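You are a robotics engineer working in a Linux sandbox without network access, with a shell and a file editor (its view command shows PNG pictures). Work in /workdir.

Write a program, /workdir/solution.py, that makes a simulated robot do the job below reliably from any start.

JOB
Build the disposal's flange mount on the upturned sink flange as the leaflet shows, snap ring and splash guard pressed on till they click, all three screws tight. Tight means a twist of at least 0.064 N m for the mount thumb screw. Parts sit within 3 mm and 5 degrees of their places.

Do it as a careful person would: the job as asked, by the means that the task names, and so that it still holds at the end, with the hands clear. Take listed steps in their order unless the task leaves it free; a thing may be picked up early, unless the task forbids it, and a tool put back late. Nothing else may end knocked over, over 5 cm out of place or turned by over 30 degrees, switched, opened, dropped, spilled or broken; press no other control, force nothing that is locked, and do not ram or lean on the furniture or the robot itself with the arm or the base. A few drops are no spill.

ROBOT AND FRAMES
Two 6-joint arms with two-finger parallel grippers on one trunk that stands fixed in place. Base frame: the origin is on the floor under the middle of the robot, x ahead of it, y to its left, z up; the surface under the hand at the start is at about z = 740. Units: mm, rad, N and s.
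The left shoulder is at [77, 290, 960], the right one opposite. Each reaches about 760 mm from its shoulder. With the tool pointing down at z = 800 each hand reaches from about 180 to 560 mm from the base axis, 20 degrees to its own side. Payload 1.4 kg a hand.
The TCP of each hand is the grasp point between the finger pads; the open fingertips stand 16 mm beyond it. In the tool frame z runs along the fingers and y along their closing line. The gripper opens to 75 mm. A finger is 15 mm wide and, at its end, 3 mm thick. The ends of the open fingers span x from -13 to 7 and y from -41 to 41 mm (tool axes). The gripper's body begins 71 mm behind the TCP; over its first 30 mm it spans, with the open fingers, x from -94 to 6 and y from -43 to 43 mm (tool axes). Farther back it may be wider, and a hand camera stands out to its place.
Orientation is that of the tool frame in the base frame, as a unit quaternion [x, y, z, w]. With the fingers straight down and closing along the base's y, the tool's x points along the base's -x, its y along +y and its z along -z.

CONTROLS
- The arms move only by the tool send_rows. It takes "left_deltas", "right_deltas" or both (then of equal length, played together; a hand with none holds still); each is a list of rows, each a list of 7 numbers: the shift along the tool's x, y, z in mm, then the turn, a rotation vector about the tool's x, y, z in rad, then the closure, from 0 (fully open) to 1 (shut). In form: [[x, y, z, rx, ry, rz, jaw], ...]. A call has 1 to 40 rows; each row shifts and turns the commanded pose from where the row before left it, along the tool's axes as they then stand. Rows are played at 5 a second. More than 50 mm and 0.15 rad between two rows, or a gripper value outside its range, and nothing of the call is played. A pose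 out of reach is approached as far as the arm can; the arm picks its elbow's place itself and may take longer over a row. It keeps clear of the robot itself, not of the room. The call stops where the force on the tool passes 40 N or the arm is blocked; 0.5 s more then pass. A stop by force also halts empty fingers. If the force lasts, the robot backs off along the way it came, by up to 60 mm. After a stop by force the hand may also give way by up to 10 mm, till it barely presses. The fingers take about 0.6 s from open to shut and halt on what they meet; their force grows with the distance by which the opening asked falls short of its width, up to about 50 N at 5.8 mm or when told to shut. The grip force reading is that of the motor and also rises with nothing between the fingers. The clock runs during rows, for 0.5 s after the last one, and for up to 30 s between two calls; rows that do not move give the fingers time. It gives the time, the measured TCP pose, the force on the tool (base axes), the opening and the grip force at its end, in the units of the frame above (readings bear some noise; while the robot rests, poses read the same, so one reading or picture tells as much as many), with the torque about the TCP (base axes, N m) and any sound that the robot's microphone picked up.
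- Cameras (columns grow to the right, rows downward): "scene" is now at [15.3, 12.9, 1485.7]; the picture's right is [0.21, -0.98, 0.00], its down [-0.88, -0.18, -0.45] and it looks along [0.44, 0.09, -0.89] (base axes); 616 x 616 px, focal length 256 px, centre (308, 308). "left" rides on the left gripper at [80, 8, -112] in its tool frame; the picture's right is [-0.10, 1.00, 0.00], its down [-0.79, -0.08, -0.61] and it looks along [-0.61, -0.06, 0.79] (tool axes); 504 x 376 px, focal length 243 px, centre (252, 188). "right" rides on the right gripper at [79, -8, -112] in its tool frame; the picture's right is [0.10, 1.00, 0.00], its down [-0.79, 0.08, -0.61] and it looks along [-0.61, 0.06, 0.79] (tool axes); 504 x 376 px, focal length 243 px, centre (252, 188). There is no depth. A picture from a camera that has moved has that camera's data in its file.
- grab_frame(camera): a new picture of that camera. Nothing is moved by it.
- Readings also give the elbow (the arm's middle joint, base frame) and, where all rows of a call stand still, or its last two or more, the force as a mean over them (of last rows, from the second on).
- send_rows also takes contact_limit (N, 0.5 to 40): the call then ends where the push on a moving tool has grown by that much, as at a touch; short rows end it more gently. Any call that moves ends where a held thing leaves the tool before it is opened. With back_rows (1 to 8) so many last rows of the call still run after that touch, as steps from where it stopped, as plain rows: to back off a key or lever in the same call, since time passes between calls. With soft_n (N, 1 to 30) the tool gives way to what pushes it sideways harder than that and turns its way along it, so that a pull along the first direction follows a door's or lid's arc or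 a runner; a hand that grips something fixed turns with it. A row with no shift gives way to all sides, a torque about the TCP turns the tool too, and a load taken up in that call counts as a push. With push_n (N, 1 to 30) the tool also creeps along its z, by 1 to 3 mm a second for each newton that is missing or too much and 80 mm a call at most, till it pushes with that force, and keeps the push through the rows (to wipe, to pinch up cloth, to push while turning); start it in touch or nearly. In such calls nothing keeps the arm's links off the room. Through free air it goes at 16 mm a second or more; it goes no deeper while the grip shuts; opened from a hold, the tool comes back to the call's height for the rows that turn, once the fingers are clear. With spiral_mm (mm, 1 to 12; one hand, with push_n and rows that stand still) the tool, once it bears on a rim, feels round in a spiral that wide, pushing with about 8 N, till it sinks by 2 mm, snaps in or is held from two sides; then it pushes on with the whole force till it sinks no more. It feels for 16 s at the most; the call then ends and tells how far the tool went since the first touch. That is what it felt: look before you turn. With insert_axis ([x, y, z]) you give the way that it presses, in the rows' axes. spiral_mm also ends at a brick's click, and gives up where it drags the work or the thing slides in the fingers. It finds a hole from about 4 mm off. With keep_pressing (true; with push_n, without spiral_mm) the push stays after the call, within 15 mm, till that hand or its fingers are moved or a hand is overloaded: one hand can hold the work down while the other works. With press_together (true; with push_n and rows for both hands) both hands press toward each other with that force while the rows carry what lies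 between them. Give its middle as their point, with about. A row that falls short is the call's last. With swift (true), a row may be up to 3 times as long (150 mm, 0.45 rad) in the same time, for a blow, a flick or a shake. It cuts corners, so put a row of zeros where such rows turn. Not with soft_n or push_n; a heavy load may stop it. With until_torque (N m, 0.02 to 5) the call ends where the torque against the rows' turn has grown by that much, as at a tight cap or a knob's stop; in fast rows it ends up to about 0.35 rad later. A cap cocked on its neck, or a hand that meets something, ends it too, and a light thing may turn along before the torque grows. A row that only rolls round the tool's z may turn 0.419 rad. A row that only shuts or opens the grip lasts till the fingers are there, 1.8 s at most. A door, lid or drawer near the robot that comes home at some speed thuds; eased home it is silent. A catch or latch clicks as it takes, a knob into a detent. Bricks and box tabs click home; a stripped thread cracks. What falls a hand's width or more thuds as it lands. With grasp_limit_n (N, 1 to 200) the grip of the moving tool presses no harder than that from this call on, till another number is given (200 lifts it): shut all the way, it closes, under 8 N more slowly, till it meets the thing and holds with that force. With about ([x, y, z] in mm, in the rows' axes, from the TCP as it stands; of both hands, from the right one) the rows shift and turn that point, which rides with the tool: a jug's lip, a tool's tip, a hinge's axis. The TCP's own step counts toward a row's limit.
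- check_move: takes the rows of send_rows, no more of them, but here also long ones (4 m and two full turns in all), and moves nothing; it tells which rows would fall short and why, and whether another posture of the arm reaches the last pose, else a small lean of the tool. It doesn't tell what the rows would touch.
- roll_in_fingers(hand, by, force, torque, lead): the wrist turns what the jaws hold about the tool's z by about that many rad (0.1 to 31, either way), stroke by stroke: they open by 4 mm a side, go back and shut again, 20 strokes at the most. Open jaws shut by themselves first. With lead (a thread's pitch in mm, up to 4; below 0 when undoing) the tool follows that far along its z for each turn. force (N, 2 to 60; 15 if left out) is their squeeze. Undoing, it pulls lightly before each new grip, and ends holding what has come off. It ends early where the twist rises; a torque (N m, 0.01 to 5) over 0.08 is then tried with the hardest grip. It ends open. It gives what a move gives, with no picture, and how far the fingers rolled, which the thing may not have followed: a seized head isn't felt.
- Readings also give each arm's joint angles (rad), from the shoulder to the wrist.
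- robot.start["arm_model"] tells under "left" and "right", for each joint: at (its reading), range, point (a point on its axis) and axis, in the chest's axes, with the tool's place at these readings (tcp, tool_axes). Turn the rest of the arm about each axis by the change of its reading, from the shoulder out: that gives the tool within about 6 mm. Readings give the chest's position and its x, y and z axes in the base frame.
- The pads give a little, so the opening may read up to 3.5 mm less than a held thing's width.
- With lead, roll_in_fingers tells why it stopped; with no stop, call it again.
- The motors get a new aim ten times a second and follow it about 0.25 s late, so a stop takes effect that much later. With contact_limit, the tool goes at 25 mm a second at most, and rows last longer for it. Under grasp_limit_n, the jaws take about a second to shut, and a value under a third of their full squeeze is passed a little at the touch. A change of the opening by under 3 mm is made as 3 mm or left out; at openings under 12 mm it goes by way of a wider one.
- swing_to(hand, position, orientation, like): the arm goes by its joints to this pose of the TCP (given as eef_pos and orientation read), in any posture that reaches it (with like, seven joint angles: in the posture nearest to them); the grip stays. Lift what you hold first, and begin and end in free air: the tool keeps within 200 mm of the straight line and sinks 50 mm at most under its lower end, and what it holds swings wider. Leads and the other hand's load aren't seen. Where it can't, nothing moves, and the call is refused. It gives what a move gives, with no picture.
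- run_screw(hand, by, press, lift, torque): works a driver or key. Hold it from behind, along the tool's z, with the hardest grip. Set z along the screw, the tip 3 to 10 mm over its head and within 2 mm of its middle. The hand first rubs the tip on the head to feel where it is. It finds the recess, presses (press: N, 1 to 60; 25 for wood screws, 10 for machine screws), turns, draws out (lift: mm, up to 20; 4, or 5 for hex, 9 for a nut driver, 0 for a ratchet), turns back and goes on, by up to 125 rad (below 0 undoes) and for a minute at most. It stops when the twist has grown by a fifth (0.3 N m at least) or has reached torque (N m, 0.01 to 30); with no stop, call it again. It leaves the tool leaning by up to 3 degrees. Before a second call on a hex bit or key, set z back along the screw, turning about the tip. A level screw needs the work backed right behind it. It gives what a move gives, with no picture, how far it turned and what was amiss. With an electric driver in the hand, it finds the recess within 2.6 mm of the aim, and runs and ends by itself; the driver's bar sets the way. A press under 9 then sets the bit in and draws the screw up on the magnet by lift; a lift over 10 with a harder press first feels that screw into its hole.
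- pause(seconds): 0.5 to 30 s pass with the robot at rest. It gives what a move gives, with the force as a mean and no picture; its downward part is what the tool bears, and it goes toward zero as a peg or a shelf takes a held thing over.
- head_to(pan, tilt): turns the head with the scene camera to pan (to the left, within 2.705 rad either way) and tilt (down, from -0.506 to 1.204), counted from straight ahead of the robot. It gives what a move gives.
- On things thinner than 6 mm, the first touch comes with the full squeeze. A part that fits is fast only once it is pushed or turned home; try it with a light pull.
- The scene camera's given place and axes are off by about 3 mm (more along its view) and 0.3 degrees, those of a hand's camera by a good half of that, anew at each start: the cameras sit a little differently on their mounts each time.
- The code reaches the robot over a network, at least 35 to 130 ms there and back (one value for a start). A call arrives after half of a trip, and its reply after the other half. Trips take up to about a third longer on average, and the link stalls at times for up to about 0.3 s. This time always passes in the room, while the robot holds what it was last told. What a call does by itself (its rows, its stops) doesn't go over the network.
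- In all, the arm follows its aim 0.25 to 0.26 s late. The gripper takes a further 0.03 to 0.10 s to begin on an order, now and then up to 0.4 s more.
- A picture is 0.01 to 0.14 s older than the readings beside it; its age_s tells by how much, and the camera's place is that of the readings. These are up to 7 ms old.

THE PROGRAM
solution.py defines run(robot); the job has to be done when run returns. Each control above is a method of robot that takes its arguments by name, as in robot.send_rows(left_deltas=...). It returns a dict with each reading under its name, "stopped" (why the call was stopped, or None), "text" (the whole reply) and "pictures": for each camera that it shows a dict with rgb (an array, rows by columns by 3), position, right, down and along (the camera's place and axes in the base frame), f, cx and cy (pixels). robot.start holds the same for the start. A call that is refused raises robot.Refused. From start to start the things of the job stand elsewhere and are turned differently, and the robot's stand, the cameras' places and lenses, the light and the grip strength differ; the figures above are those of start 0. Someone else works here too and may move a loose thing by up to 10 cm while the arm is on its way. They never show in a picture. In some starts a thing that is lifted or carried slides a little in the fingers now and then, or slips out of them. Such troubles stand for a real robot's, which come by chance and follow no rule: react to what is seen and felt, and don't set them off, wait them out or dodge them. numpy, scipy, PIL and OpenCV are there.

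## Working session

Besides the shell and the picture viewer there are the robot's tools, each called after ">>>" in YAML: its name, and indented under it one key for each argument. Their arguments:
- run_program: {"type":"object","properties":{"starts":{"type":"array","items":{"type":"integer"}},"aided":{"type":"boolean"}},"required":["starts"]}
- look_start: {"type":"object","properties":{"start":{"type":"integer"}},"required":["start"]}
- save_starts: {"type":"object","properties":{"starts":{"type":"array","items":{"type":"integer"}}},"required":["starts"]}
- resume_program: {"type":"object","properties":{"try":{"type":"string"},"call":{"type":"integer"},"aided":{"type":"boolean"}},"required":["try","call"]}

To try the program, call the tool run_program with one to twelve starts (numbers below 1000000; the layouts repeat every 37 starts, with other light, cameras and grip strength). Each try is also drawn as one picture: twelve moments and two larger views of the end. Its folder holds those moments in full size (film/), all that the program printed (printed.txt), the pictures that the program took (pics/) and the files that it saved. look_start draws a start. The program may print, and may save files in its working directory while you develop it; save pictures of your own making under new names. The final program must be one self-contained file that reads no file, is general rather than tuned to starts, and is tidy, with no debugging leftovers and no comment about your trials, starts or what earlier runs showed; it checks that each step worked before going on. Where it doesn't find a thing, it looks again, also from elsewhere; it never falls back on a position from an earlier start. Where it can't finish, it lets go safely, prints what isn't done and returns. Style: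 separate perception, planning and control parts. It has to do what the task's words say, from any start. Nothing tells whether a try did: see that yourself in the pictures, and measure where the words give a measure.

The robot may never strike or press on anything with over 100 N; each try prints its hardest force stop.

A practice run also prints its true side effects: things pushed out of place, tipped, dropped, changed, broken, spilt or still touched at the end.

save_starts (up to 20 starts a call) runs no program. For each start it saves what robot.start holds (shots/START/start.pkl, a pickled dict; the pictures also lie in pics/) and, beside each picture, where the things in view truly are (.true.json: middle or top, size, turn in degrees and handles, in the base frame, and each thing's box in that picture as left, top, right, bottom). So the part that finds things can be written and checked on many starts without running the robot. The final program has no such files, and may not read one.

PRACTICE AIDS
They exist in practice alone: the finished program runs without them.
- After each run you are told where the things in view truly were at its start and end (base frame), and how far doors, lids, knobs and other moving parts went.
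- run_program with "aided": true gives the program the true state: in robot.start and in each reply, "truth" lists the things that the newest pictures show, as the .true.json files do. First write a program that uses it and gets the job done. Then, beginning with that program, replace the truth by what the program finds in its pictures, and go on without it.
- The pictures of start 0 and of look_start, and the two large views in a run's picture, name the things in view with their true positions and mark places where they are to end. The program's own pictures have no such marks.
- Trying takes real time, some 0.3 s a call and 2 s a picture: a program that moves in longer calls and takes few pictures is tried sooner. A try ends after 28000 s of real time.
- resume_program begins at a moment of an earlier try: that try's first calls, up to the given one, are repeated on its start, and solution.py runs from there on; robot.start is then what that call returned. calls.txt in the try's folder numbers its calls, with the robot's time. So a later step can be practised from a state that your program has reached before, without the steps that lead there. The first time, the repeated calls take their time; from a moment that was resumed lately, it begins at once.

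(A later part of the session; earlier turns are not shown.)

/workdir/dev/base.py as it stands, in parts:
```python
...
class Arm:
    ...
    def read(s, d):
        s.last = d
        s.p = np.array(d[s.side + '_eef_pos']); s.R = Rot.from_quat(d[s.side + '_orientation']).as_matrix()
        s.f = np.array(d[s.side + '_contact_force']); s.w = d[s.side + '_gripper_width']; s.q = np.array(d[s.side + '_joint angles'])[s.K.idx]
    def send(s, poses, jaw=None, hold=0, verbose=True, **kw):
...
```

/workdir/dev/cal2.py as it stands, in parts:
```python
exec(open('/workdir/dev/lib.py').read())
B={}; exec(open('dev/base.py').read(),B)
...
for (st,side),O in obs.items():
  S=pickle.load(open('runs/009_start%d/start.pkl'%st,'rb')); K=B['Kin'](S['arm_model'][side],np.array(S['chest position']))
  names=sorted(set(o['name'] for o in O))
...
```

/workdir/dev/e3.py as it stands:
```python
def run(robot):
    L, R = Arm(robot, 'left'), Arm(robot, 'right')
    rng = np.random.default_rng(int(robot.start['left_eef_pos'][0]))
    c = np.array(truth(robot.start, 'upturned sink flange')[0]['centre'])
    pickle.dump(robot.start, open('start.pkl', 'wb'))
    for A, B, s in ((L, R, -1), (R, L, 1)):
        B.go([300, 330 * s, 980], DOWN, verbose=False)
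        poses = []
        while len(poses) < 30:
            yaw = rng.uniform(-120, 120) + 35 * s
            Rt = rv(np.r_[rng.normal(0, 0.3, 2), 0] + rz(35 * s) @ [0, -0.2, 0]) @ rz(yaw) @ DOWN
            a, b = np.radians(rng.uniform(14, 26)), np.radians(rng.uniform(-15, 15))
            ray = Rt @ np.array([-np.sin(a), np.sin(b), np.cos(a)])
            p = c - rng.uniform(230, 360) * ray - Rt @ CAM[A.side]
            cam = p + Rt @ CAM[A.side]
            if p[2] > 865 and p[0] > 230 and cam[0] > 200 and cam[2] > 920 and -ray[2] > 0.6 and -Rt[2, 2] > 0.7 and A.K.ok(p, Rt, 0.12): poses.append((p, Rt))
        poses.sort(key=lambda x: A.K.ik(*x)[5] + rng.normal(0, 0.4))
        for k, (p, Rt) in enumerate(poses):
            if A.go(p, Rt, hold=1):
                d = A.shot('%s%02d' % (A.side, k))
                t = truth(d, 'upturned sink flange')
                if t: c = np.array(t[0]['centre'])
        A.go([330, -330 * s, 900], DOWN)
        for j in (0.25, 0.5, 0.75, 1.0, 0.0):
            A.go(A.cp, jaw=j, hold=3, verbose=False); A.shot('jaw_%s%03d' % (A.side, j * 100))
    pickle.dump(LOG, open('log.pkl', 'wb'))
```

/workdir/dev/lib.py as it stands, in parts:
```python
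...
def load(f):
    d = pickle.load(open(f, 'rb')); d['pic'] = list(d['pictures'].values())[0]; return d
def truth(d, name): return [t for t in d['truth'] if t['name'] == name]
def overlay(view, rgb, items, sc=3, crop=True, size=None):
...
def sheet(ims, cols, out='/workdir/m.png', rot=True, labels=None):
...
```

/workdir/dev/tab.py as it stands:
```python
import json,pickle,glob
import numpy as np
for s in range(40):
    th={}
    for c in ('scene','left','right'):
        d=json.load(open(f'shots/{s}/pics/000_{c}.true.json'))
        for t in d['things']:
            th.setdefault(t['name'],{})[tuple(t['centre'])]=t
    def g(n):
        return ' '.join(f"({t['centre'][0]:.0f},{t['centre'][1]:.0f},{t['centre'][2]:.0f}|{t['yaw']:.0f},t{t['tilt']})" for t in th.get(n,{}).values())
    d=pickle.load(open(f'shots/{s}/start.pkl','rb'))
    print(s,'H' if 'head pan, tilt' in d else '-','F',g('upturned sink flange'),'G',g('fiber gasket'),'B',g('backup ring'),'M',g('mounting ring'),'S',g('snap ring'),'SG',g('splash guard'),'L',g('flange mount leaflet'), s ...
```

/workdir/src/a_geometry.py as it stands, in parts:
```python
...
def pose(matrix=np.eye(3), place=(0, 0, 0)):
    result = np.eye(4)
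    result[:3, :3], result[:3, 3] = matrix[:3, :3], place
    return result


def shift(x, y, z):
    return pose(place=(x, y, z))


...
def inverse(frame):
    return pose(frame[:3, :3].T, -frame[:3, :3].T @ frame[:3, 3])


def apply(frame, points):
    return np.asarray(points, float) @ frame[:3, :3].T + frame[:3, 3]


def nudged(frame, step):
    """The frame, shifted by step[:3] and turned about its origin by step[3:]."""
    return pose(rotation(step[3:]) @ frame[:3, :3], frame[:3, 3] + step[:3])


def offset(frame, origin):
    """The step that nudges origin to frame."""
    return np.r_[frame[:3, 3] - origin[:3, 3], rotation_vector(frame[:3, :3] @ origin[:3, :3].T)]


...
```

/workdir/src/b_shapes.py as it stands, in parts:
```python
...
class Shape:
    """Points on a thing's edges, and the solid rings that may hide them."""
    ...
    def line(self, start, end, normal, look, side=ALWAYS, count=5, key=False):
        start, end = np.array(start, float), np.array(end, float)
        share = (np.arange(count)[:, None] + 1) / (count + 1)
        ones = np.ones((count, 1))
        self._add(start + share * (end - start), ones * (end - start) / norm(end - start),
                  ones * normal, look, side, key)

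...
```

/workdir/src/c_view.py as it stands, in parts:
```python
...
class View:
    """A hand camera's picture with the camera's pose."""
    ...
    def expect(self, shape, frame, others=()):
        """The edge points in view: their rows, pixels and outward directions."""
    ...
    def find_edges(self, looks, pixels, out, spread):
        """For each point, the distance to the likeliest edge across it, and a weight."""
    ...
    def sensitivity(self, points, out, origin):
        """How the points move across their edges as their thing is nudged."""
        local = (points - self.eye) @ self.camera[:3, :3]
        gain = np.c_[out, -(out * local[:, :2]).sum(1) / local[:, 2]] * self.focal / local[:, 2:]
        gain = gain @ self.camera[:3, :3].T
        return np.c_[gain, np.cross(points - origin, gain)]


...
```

View /workdir/m.png

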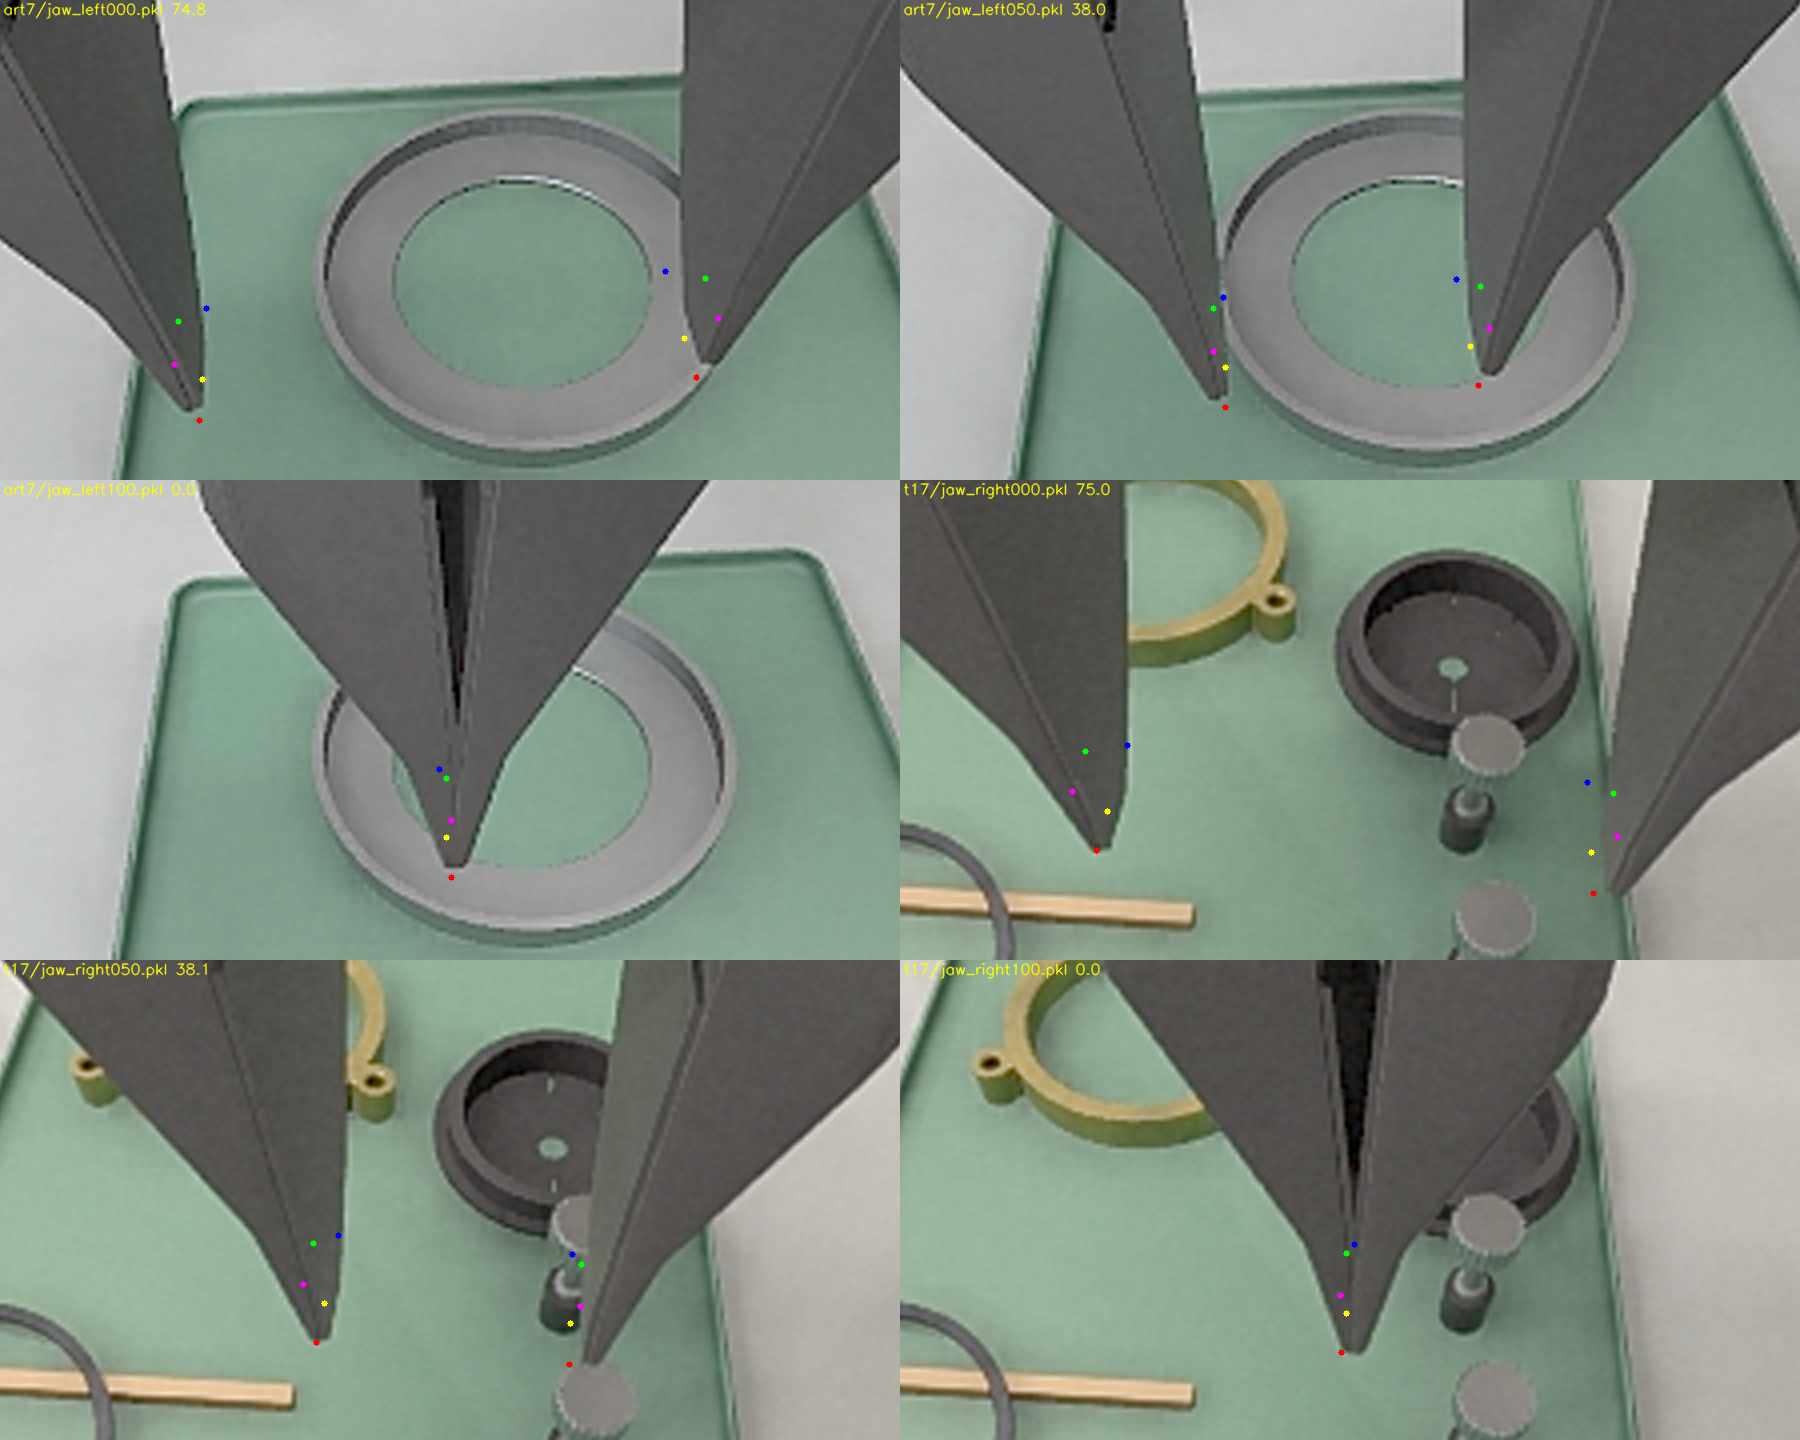

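```bash
cd /workdir; cat > dev/fing.py <<'E'
exec(open('/workdir/dev/lib.py').read())
def fingers(g,w):
    s=Shape()
    for k in (-1,1):
        m=lambda x,y,z:(x,k*(w/2+y),z)
        s.line(m(g[0],g[1],14),m(g[2],g[3],-8),(0,k,0),DARK,count=12)
        s.line(m(g[4],g[5],-14),m(g[6],g[7],-45),(0,k,0),DARK,count=12)
        if w>30: s.line(m(g[8],g[9],0),m(g[10],g[11],-45),(0,-k,0),DARK,count=15)
        s.line(m(g[12],0,g[13]),m(g[12],2.2,g[13]),(.8,0,.6),DARK,count=3,key=True)
    return s
g=np.array([5,2.6,5,6,5,8,5,27,-16,0,-45,0,5,16.])
V=[];D=[];K=[]
keys=[(st,side) for st in (7,17,36) for side in ('left','right')]
for i,(st,side) in enumerate(keys):
  for f in sorted(glob.glob('runs/007_start%d/jaw_%s*.pkl'%(st,side))):
    d=load(f); p=d['pic']; R=np.c_[p['right'],p['down'],p['along']]; v=View(p,inverse(pose(d['R'],d['p']))@pose(R,p['position']),side,d['w']); v.blocked[:]=False
    V.append(v);D.append(d);K.append(i)
for s in range(40):
  S=pickle.load(open('shots/%d/start.pkl'%s,'rb'))
  for side in ('left','right'):
    p=S['pictures'][side]; T=pose(Rotation.from_quat(S[side+'_orientation']).as_matrix(),S[side+'_eef_pos']); v=View(p,inverse(T)@pose(np.c_[p['right'],p['down'],p['along']],p['position']),side,75); v.blocked[:]=False
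    V.append(v);D.append(dict(w=S[side+'_gripper_width'],pic=p));K.append(max(K)+1)
nk=max(K)+1; F=[np.eye(4)]*nk; g0=g.copy(); n=len(g)
for spread in (8,6,5,4,3,2,1.5,1,1,1):
    N=n+6*nk; H=np.zeros((N,N)); b=np.zeros(N); sup=[]
    for v,d,k in zip(V,D,K):
        fr=F[k]; rows,px,out=v.expect(fingers(g,d['w']),fr); dist,w=v.find_edges(rows[:,9:12],px,out,spread); sup.append(np.mean((abs(dist)<.7)*(w>.3))); w=w/(1+(dist/.4/spread)**2)/.25/spread**2
        J=np.zeros((len(rows),N)); J[:,n+6*k:n+6*k+6]=v.sensitivity(apply(fr,rows[:,:3]),out,v.eye)
        for i,e in enumerate(np.eye(n)): J[:,i]=((v.expect(fingers(g+1e-3*e,d['w']),fr)[1]-px)*out).sum(1)/1e-3
        H+=J.T@(J*w[:,None]); b+=J.T@(w*dist)
    S=np.diag(1/np.array([1.5,1.5,1.5,.003,.003,.003])**2)
    for k in range(nk):
        e=V[K.index(k)].eye; sl=slice(n+6*k,n+6*k+6); H[sl,sl]+=S; b[sl]+=S@offset(shift(*e),F[k]@shift(*e))
    H[:n,:n]+=np.eye(n)*.02; b[:n]+=.02*(g0-g)
    x=np.linalg.solve(H,b); g=g+x[:n]
    for k in range(nk): e=V[K.index(k)].eye; F[k]=nudged(F[k]@shift(*e),x[n+6*k:n+6*k+6])@shift(*-e)
    print(spread,g,np.mean(sup))
print(np.sqrt(np.diag(np.linalg.inv(H)))[:n+6])
O=np.array([offset(inverse(F[k])@V[K.index(k)].camera,V[K.index(k)].camera)*[1,1,1,1e3,1e3,1e3] for k in range(nk)]); print(O[:6],O[6:].mean(0),O[6:].std(0),np.sort(sup)[::8])
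sheet([overlay(V[i],D[i]['pic']['rgb'],[(fingers(g,D[i]['w']),F[K[i]])],4,size=600) for i in (0,2,4,15,17,19,30,31,50)],3)
E
time python3 dev/fing.py
```

```text
8 [  6.93   1.86   6.6    5.92   6.58   6.88   4.56  23.51 -16.77  -0.2  -54.16   1.86   5.23  15.67] 0.17621452621452627
6 [  7.19   1.62   6.87   5.83   7.15   6.71   6.72  20.2  -15.73  -0.43 -55.24   2.08   4.12  17.63] 0.5502886002886003
5 [  7.22   1.56   6.92   5.79   7.     6.9    7.19  19.67 -15.29  -0.52 -55.39   2.11   3.82  17.96] 0.7521164021164021
4 [  7.2    1.55   6.94   5.77   6.99   6.9    7.24  19.61 -15.16  -0.54 -55.8    2.21   3.88  17.78] 0.7996272246272248
3 [  7.17   1.58   6.93   5.78   7.01   6.88   7.22  19.63 -15.16  -0.54 -56.26   2.32   3.93  17.66] 0.8199374699374702
2 [  7.09   1.64   6.89   5.8    6.99   6.9    7.15  19.71 -15.27  -0.52 -56.77   2.45   4.03  17.47] 0.8292688792688793
1.5 [  7.     1.72   6.8    5.87   6.93   6.96   7.05  19.82 -15.49  -0.47 -56.98   2.49   4.12  17.3 ] 0.8331890331890331
1 [  6.86   1.84   6.66   6.     6.81   7.1    6.89  20.02 -15.82  -0.39 -57.18   2.53   4.    17.52] 0.835990860990861
1 [  6.72   1.97   6.52   6.11   6.71   7.22   6.74  20.19 -16.08  -0.33 -57.45   2.58   3.95  17.59] 0.8386964886964887
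1 [  6.6    2.08   6.4    6.21   6.61   7.34   6.61  20.35 -16.32  -0.28 -57.71   2.64   3.86  17.74] 0.8432900432900433
[0.21 0.11 0.21 0.11 0.21 0.16 0.21 0.17 0.44 0.09 0.54 0.12 1.3  2.25 0.22 0.21 0.27 0.   0.   0.  ]
[[-0.14  0.21  0.39  0.71 -2.94 -1.71]
 [ 2.92 -0.28  1.05  0.4   2.87 -3.22]
 [-0.23  0.52  0.23  0.89 -1.27  0.06]
 [-0.46  1.54 -1.23 -1.5  -4.33 -1.51]
 [ 0.98  0.65 -2.53  1.09 -0.82  0.95]
 [-1.35  1.95  0.3   0.99  1.61  0.24]] [-0.02  0.18  0.02 -0.09  0.06  0.  ] [1.84 1.28 1.81 1.55 1.72 1.12] [0.02 0.65 0.77 0.82 0.85 0.87 0.89 0.9  0.92 0.93 0.93 0.94 0.94 0.95]
real	0m9.572s
user	0m16.222s
sys	0m0.514s
```

View /workdir/m.png

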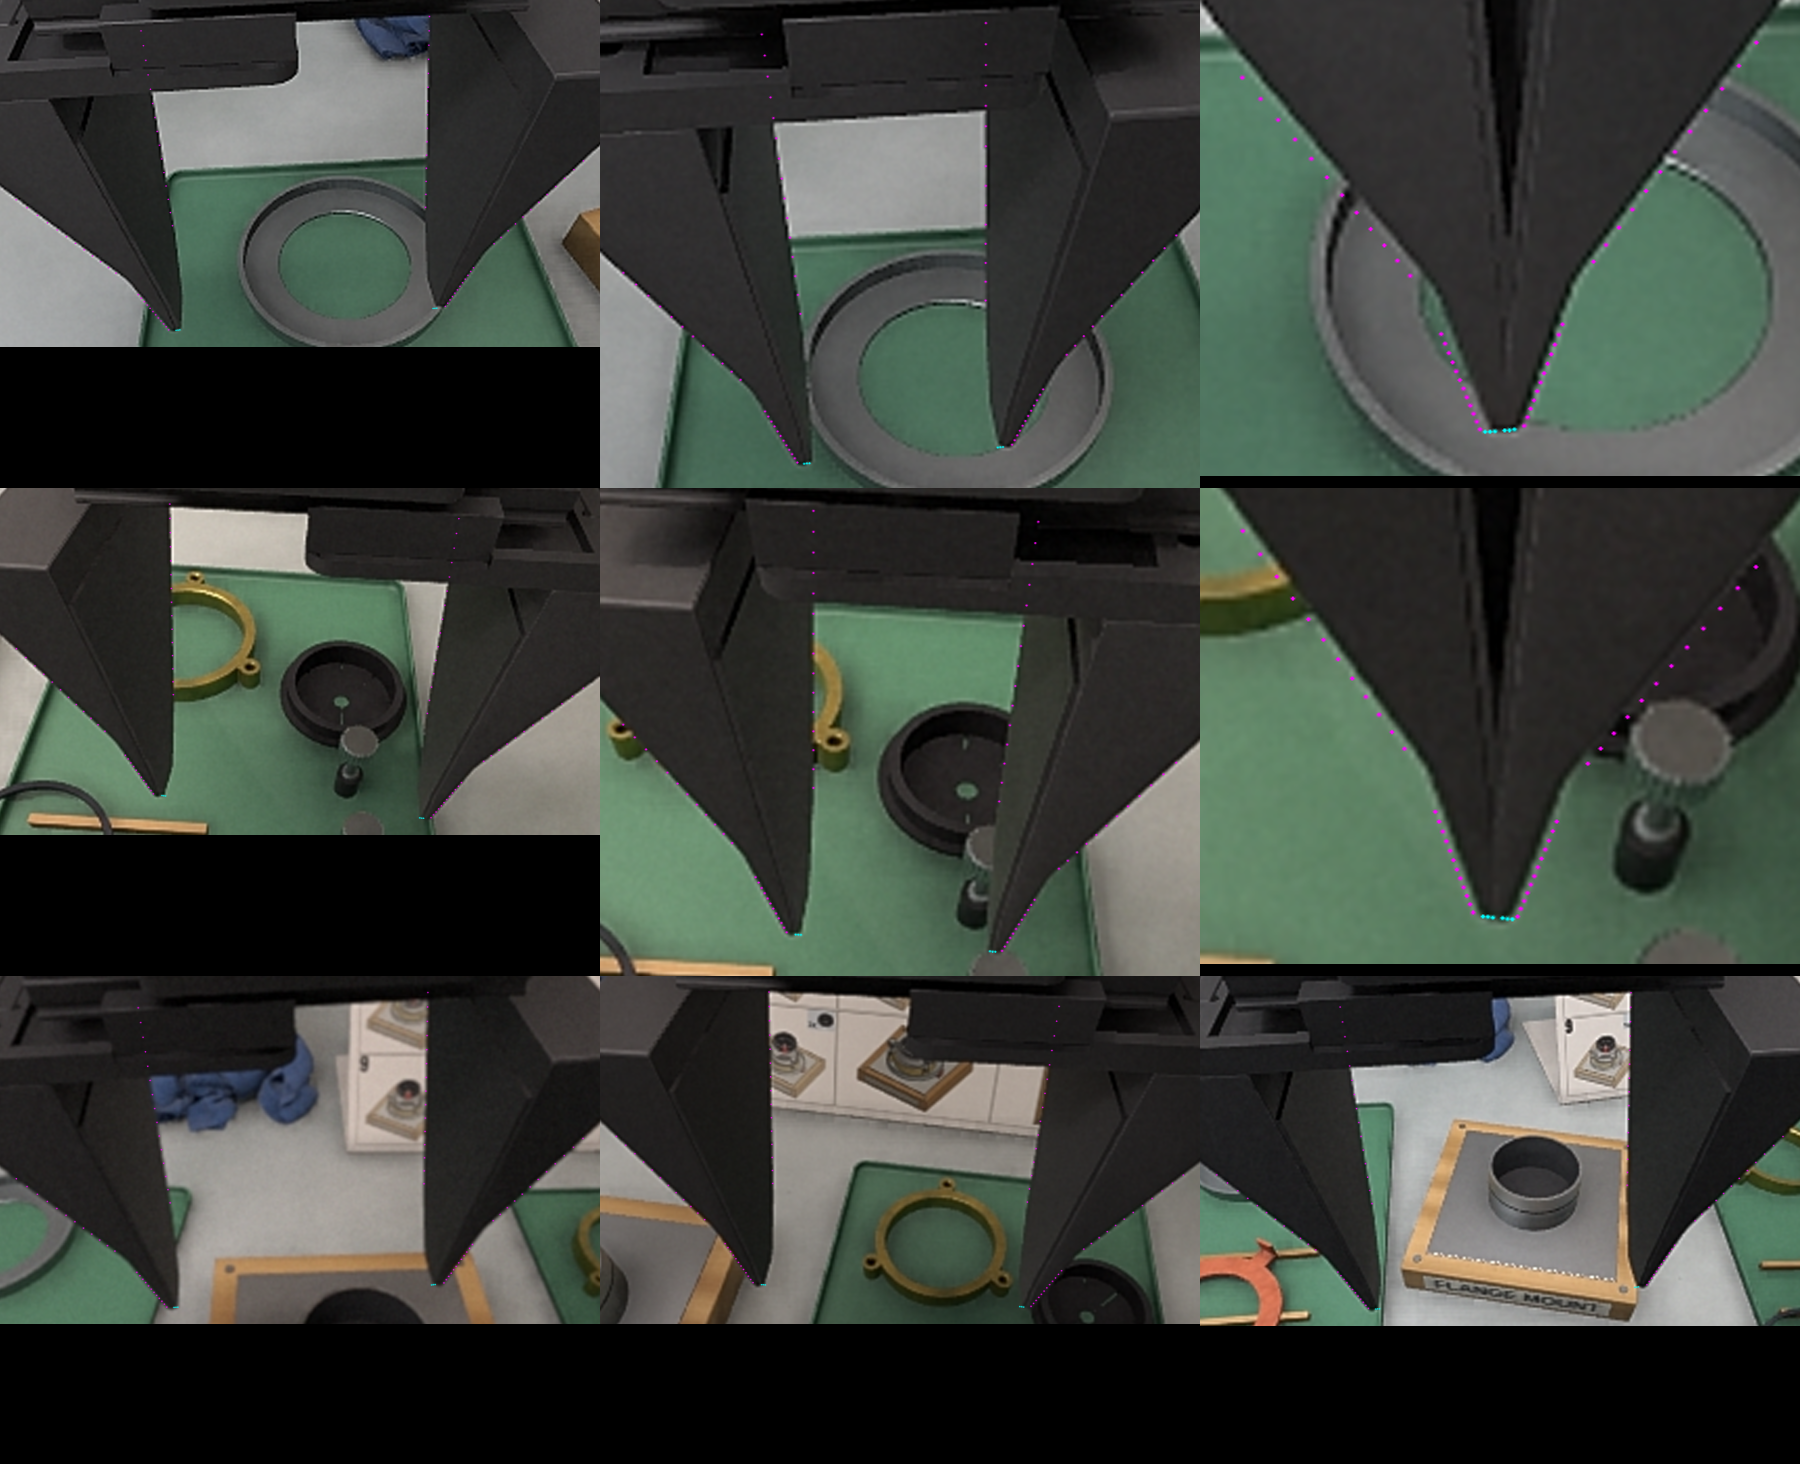

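```bash
cd /workdir; python3 - <<'E'
import pickle,numpy as np
np.set_printoptions(precision=3,suppress=True,linewidth=160)
S=pickle.load(open('shots/7/start.pkl','rb'))
print(S.keys())
for s in ('left','right'):
    for k,v in S['arm_model'][s].items(): print(k,np.array(v).tolist())
print(S['text'][:1500] if 'text' in S else '')
E
python3 dev/tab.py | head -45; head -60 runs/008_start7/printed.txt | cut -c1-220
```

```text
dict_keys(['stopped', 'text', 'clock', 'left_eef_pos', 'left_orientation', 'left_contact_force', 'left_wrist_torque', 'left_gripper_width', 'left_gripper_force', 'left_joint angles', 'left_elbow', 'right_eef_pos', 'right_orientation', 'right_contact_force', 'right_wrist_torque', 'right_gripper_width', 'right_gripper_force', 'right_joint angles', 'right_elbow', 'chest position', 'chest axes', 'pictures', 'arm_model'])
at [-0.39497, 0.10332, 0.0, 1.76523, 1.27793, 1.57603, -0.3906]
range [[-2.58309, 3.01942], [-1.53589, 2.05949], [0.0, 0.0], [0.03491, 3.05433], [-1.53589, 1.53589], [0.03491, 3.10669], [-2.05949, 2.05949]]
point [[60.0, 300.0, -40.9], [78.5, 307.7, 0.0], [78.5, 307.7, 0.0], [103.6, 318.2, 262.6], [336.0, 415.1, 248.1], [372.2, 430.2, 173.9], [335.5, 415.1, 138.8]]
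axis [[0.0, 0.0, -1.0], [-0.3848, 0.923, 0.0], [0.0, 0.0, 0.0], [-0.3848, 0.923, 0.0], [-0.3848, 0.923, 0.0], [0.923, 0.3848, -0.0049], [0.0065, -0.0029, 1.0]]
slides [False, False, False, False, False, False, False]
tcp [290.6, 415.2, 8.1]
tool_axes [[-1.0, -0.0045, 0.0065], [-0.0045, 1.0, 0.003], [-0.0065, 0.0029, -1.0]]
at [0.18623, 0.10332, 0.0, 1.62909, 1.40534, 1.57603, 0.18483]
range [[-2.58309, 3.01942], [-1.53589, 2.05949], [0.0, 0.0], [0.03491, 3.05433], [-1.53589, 1.53589], [0.03491, 3.10669], [-2.05949, 2.05949]]
point [[60.0, -300.0, -40.9], [79.6, -296.3, 0.0], [79.6, -296.3, 0.0], [106.4, -291.2, 262.6], [353.5, -244.7, 282.4], [392.6, -237.3, 208.5], [354.0, -244.8, 173.1]]
axis [[0.0, 0.0, 1.0], [-0.1851, 0.9827, 0.0], [0.0, 0.0, 0.0], [-0.1851, 0.9827, 0.0], [-0.1851, 0.9827, 0.0], [-0.9827, -0.1851, -0.0038], [0.0048, -0.0045, -1.0]]
slides [False, False, False, False, False, False, False]
tcp [310.6, -245.5, 41.9]
tool_axes [[-1.0, -0.0013, -0.0048], [-0.0013, 1.0, -0.0045], [0.0048, -0.0045, -1.0]]
clock: 0.0
left_eef_pos: [290.4, 415.5, 968.3]
left_orientation: [-0.002, 1.0, 0.002, -0.003]
left_contact_force: [-0.7, -0.2, -0.5]
left_wrist_torque: [0.0, 0.0, -0.02]
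left_gripper_width: 75.0
left_gripper_force: 0.2
left_joint angles: [-0.394, 0.103, 0.0, 1.765, 1.278, 1.576, -0.391]
left_elbow: [103.2, 318.0, 1223.0]
right_eef_pos: [310.6, -245.4, 1002.0]
right_orientation: [-0.001, 1.0, -0.003, 0.003]
right_contact_force: [0.6, 0.7, 0.7]
right_wrist_torque: [0.02, 0.02, 0.02]
right_gripper_width: 75.0
right_gripper_force: 0.0
right_joint angles: [0.187, 0.103, 0.0, 1.628, 1.405, 1.576, 0.185]
right_elbow: [107.2, -291.0, 1223.0]
chest position: [-0.1, -0.2, 960.1]
chest axes: [[1.0, 0.0004, 0.0], [-0.0004, 1.0, 0.0], [0.0, 0.0, 1.0]]
0 H F (357,88,777|88,t0) G (331,405,760|-179,t0) B (519,377,750|134,t0) M (458,-165,752|-93,t0) S (252,-92,759|-2,t1) SG (405,-276,754|-93,t0) L (691,-159,873|-94,t0) 
1 - F (487,87,777|-18,t0) G (428,448,760|65,t1) B (593,361,750|-93,t0) M (619,-180,752|-85,t0) S (381,-192,759|139,t1) SG (579,-297,754|-85,t0) L  
2 - F (443,87,777|-94,t0) G (330,392,759|-82,t1) B (548,295,750|178,t0) M (491,-196,752|-159,t0) S (282,-196,759|107,t1) SG (458,-324,754|-99,t0) L  
3 H F (359,30,777|-161,t0) G (305,402,760|63,t1) B (491,358,750|175,t0) M (459,-203,752|-87,t0) S (285,-197,759|-87,t0) SG (416,-318,754|-87,t0) L (715,-199,873|-92,t0) 
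4 - F (331,98,777|88,t0) G (276,384,759|102,t1) B (506,404,750|-171,t0) M (466,-202,752|-93,t0) S (325,-150,759|74,t1) SG (412,-313,754|-93,t0) L (753,-149,873|-93,t0) 
5 H F (489,-24,777|-83,t0) G (387,193,759|-73,t1) B (585,311,750|108,t0) M (578,-277,752|-95,t0) S (332,-276,759|143,t1) SG (520,-385,754|-95,t0) L  
6 - F (460,88,777|-92,t0) G (373,348,760|4,t0) B (546,396,750|-100,t0) M (510,-177,752|-91,t0) S (277,-112,757|-77,t11) SG (459,-289,754|-91,t0) L  
7 - F (368,29,777|-78,t0) G (227,335,760|81,t1) B (439,296,750|-92,t0) M (462,-207,752|-89,t0) S (329,-178,756|177,t5) SG (416,-321,754|-89,t0) L  
8 H F (497,111,777|0,t0) G (358,436,759|175,t6) B (575,332,750|78,t0) M (558,-139,752|5,t0) S (335,-128,759|-69,t1) SG (503,-272,754|-97,t0) L  
9 H F (421,85,777|-65,t0) G (375,335,758|162,t5) B (576,401,750|-73,t0) M (550,-164,752|-87,t0) S (367,-138,759|86,t1) SG (508,-280,754|-87,t0) L  
10 - F (543,88,777|-104,t0) G (451,363,760|-31,t0) B (647,368,750|152,t0) M (612,-190,752|-93,t0) S (367,-123,756|-175,t11) SG (557,-301,754|-93,t0) L  
11 H F (419,36,777|177,t0) G (366,274,760|-134,t1) B (578,341,750|-179,t0) M (576,-241,752|-92,t0) S (416,-177,759|-113,t1) SG (524,-353,754|-92,t0) L  
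12 H F (465,19,777|-83,t0) G (341,238,760|-87,t1) B (519,287,750|-76,t0) M (517,-249,752|-90,t0) S (381,-235,758|-20,t8) SG (468,-362,754|-90,t0) L  
13 - F (526,33,777|-86,t0) G (413,302,760|-79,t0) B (613,328,750|-134,t0) M (629,-228,752|-93,t0) S (497,-171,759|153,t1) SG (576,-339,754|-93,t0) L  
14 - F (484,56,777|-94,t0) G (360,385,760|-14,t1) B (557,365,750|-19,t0) M (563,-219,752|-92,t0) S (319,-140,755|151,t9) SG (510,-331,754|-92,t0) L  
15 - F (423,87,777|92,t0) G (316,293,760|-36,t1) B (523,362,750|-89,t0) M (512,-152,752|-39,t0) S (280,-186,758|78,t8) SG (470,-294,754|-95,t0) L  
16 - F (340,-23,777|-170,t0) G (291,198,760|67,t1) B (492,268,750|-85,t0) M (464,-269,752|-87,t0) S (220,-261,759|26,t1) SG (421,-384,754|-87,t0) L (726,-265,873|-94,t0) 
17 H F (432,2,777|-84,t0) G (298,297,760|144,t0) B (485,312,750|-16,t0) M (511,-235,752|-85,t0) S (333,-190,759|174,t1) SG (472,-352,754|-85,t0) L  
18 - F (361,96,777|-100,t0) G (265,358,760|-164,t1) B (476,364,750|-73,t0) M (475,-171,752|-93,t0) S (319,-107,759|15,t1) SG (420,-282,754|-93,t0) L  
19 - F (473,-34,777|83,t0) G (408,210,760|39,t1) B (586,263,750|-89,t0) M (536,-263,752|-178,t0) S (327,-255,759|-84,t1) SG (506,-392,754|-96,t0) L  
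20 H F (387,75,777|-6,t0) G (295,429,759|-77,t1) B (505,353,750|-97,t0) M (495,-142,752|-57,t0) S (345,-164,758|77,t8) SG (478,-277,754|-93,t0) L  
21 - F (408,28,777|-163,t0) G (319,379,760|-141,t1) B (517,299,750|0,t0) M (488,-216,752|-160,t0) S (305,-244,757|169,t7) SG (455,-347,754|-88,t0) L  
22 - F (444,77,777|-6,t0) G (394,312,758|-46,t5) B (582,371,750|-76,t0) M (543,-178,752|-58,t0) S (349,-184,759|29,t1) SG (509,-314,754|-93,t0) L  
23 - F (421,88,777|-78,t0) G (438,358,760|102,t0) B (595,334,750|4,t0) M (571,-142,752|-88,t0) S (340,-125,759|38,t1) SG (526,-256,754|-88,t0) L  
24 - F (445,88,777|-92,t0) G (388,319,758|-144,t6) B (600,371,750|177,t0) M (600,-173,752|-87,t0) S (457,-135,759|-23,t1) SG (558,-289,754|-87,t0) L  
25 - F (402,94,777|103,t0) G (321,349,760|27,t0) B (503,363,750|-89,t0) M (523,-200,752|-97,t0) S (350,-146,759|-1,t0) SG (460,-306,754|-97,t0) L  
26 H F (390,103,777|-95,t0) G (310,367,760|-94,t0) B (468,364,750|-94,t0) M (463,-159,752|-87,t0) S (228,-187,759|-31,t1) SG (421,-274,754|-87,t0) L (720,-164,873|-92,t0) 
27 - F (413,91,777|-86,t0) G (326,456,760|-66,t1) B (492,358,750|-94,t0) M (457,-204,752|-94,t0) S (275,-211,756|10,t6) SG (401,-313,754|-94,t0) L (716,-146,873|-87,t0) 
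28 - F (465,97,777|-86,t0) G (351,341,760|-93,t1) B (563,403,750|49,t0) M (565,-155,752|-92,t0) S (320,-114,759|-159,t1) SG (512,-266,754|-92,t0) L  
29 - F (317,77,777|81,t0) G (294,376,760|123,t0) B (464,344,750|-94,t0) M (469,-166,752|-91,t0) S (232,-185,759|-97,t1) SG (419,-278,754|-91,t0) L  
30 - F (377,92,777|-15,t0) G (334,359,760|99,t1) B (550,404,750|165,t0) M (482,-130,752|-177,t0) S (276,-116,759|35,t1) SG (447,-266,754|-90,t0) L (735,-159,873|-93,t0) 
31 - F (465,90,777|100,t0) G (329,430,759|24,t1) B (513,349,750|-91,t0) M (516,-153,752|-17,t0) S (269,-140,758|171,t13) SG (467,-287,754|-85,t0) L (765,-156,873|-103,t0) 
32 H F (460,30,777|-90,t0) G (318,391,760|49,t1) B (517,317,750|-92,t0) M (510,-208,752|-89,t0) S (262,-119,754|-36,t8) SG (463,-322,754|-89,t0) L  
33 - F (375,73,777|168,t0) G (358,425,760|7,t1) B (556,328,750|151,t0) M (511,-179,752|-91,t0) S (276,-145,759|-133,t1) SG (461,-291,754|-91,t0) L  
34 - F (456,28,777|-94,t0) G (324,248,760|105,t1) B (530,296,750|-95,t0) M (518,-190,752|-92,t0) S (323,-177,757|17,t6) SG (465,-301,754|-92,t0) L  
35 - F (369,77,777|-72,t0) G (351,439,759|122,t1) B (519,316,750|-4,t0) M (525,-161,752|-91,t0) S (341,-171,758|5,t8) SG (475,-273,754|-91,t0) L  
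36 - F (384,33,777|166,t0) G (273,306,760|3,t1) B (486,317,750|-85,t0) M (475,-256,752|-97,t0) S (273,-260,756|156,t5) SG (414,-363,754|-97,t0) L  
37 - F (357,88,777|88,t0) G (331,405,760|-179,t0) B (519,377,750|134,t0) M (458,-165,752|-93,t0) S (252,-92,759|-2,t1) SG (405,-276,754|-93,t0) L (691,-159,873|-94,t0) 
38 H F (487,87,777|-18,t0) G (428,448,760|65,t1) B (593,361,750|-93,t0) M (619,-180,752|-85,t0) S (381,-192,759|139,t1) SG (579,-297,754|-85,t0) L  
39 - F (443,87,777|-94,t0) G (330,392,759|-82,t1) B (548,295,750|178,t0) M (491,-196,752|-159,t0) S (282,-196,759|107,t1) SG (458,-324,754|-99,t0) L  
```

```bash
cd /workdir; cat > dev/top.py <<'E'
exec(open('/workdir/dev/lib.py').read())
import json
ims=[];lab=[]
for s in map(int,sys.argv[1:]):
    S=pickle.load(open('shots/%d/start.pkl'%s,'rb')); p=S['pictures']['scene']
    cam=pose(np.c_[p['right'],p['down'],p['along']],p['position'])
    xs=np.arange(900,0,-2.);ys=np.arange(600,-600,-2.)
    X=np.dstack([np.tile(xs[:,None],(1,len(ys))),np.tile(ys,(len(xs),1)),np.full((len(xs),len(ys)),740.)])
    L=(X-cam[:3,3])@cam[:3,:3]; uv=L[...,:2]/L[...,2:]*p['f']+[p['cx'],p['cy']]
    im=cv2.remap(p['rgb'],(uv-.5).astype(np.float32),None,cv2.INTER_CUBIC)
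    for x in range(100,900,100): cv2.line(im,(0,(900-x)//2),(12,(900-x)//2),(255,255,0)); cv2.line(im,(295,(900-x)//2),(305,(900-x)//2),(255,255,0)); cv2.putText(im,str(x),(14,(900-x)//2+4),0,.4,(255,255,0))
    ims.append(im); lab.append(s)
sheet(ims,3,rot=False,labels=lab)
E
python3 dev/top.py 10 13 38 8 5 11 12 17 32
```

```text
(no output)
```

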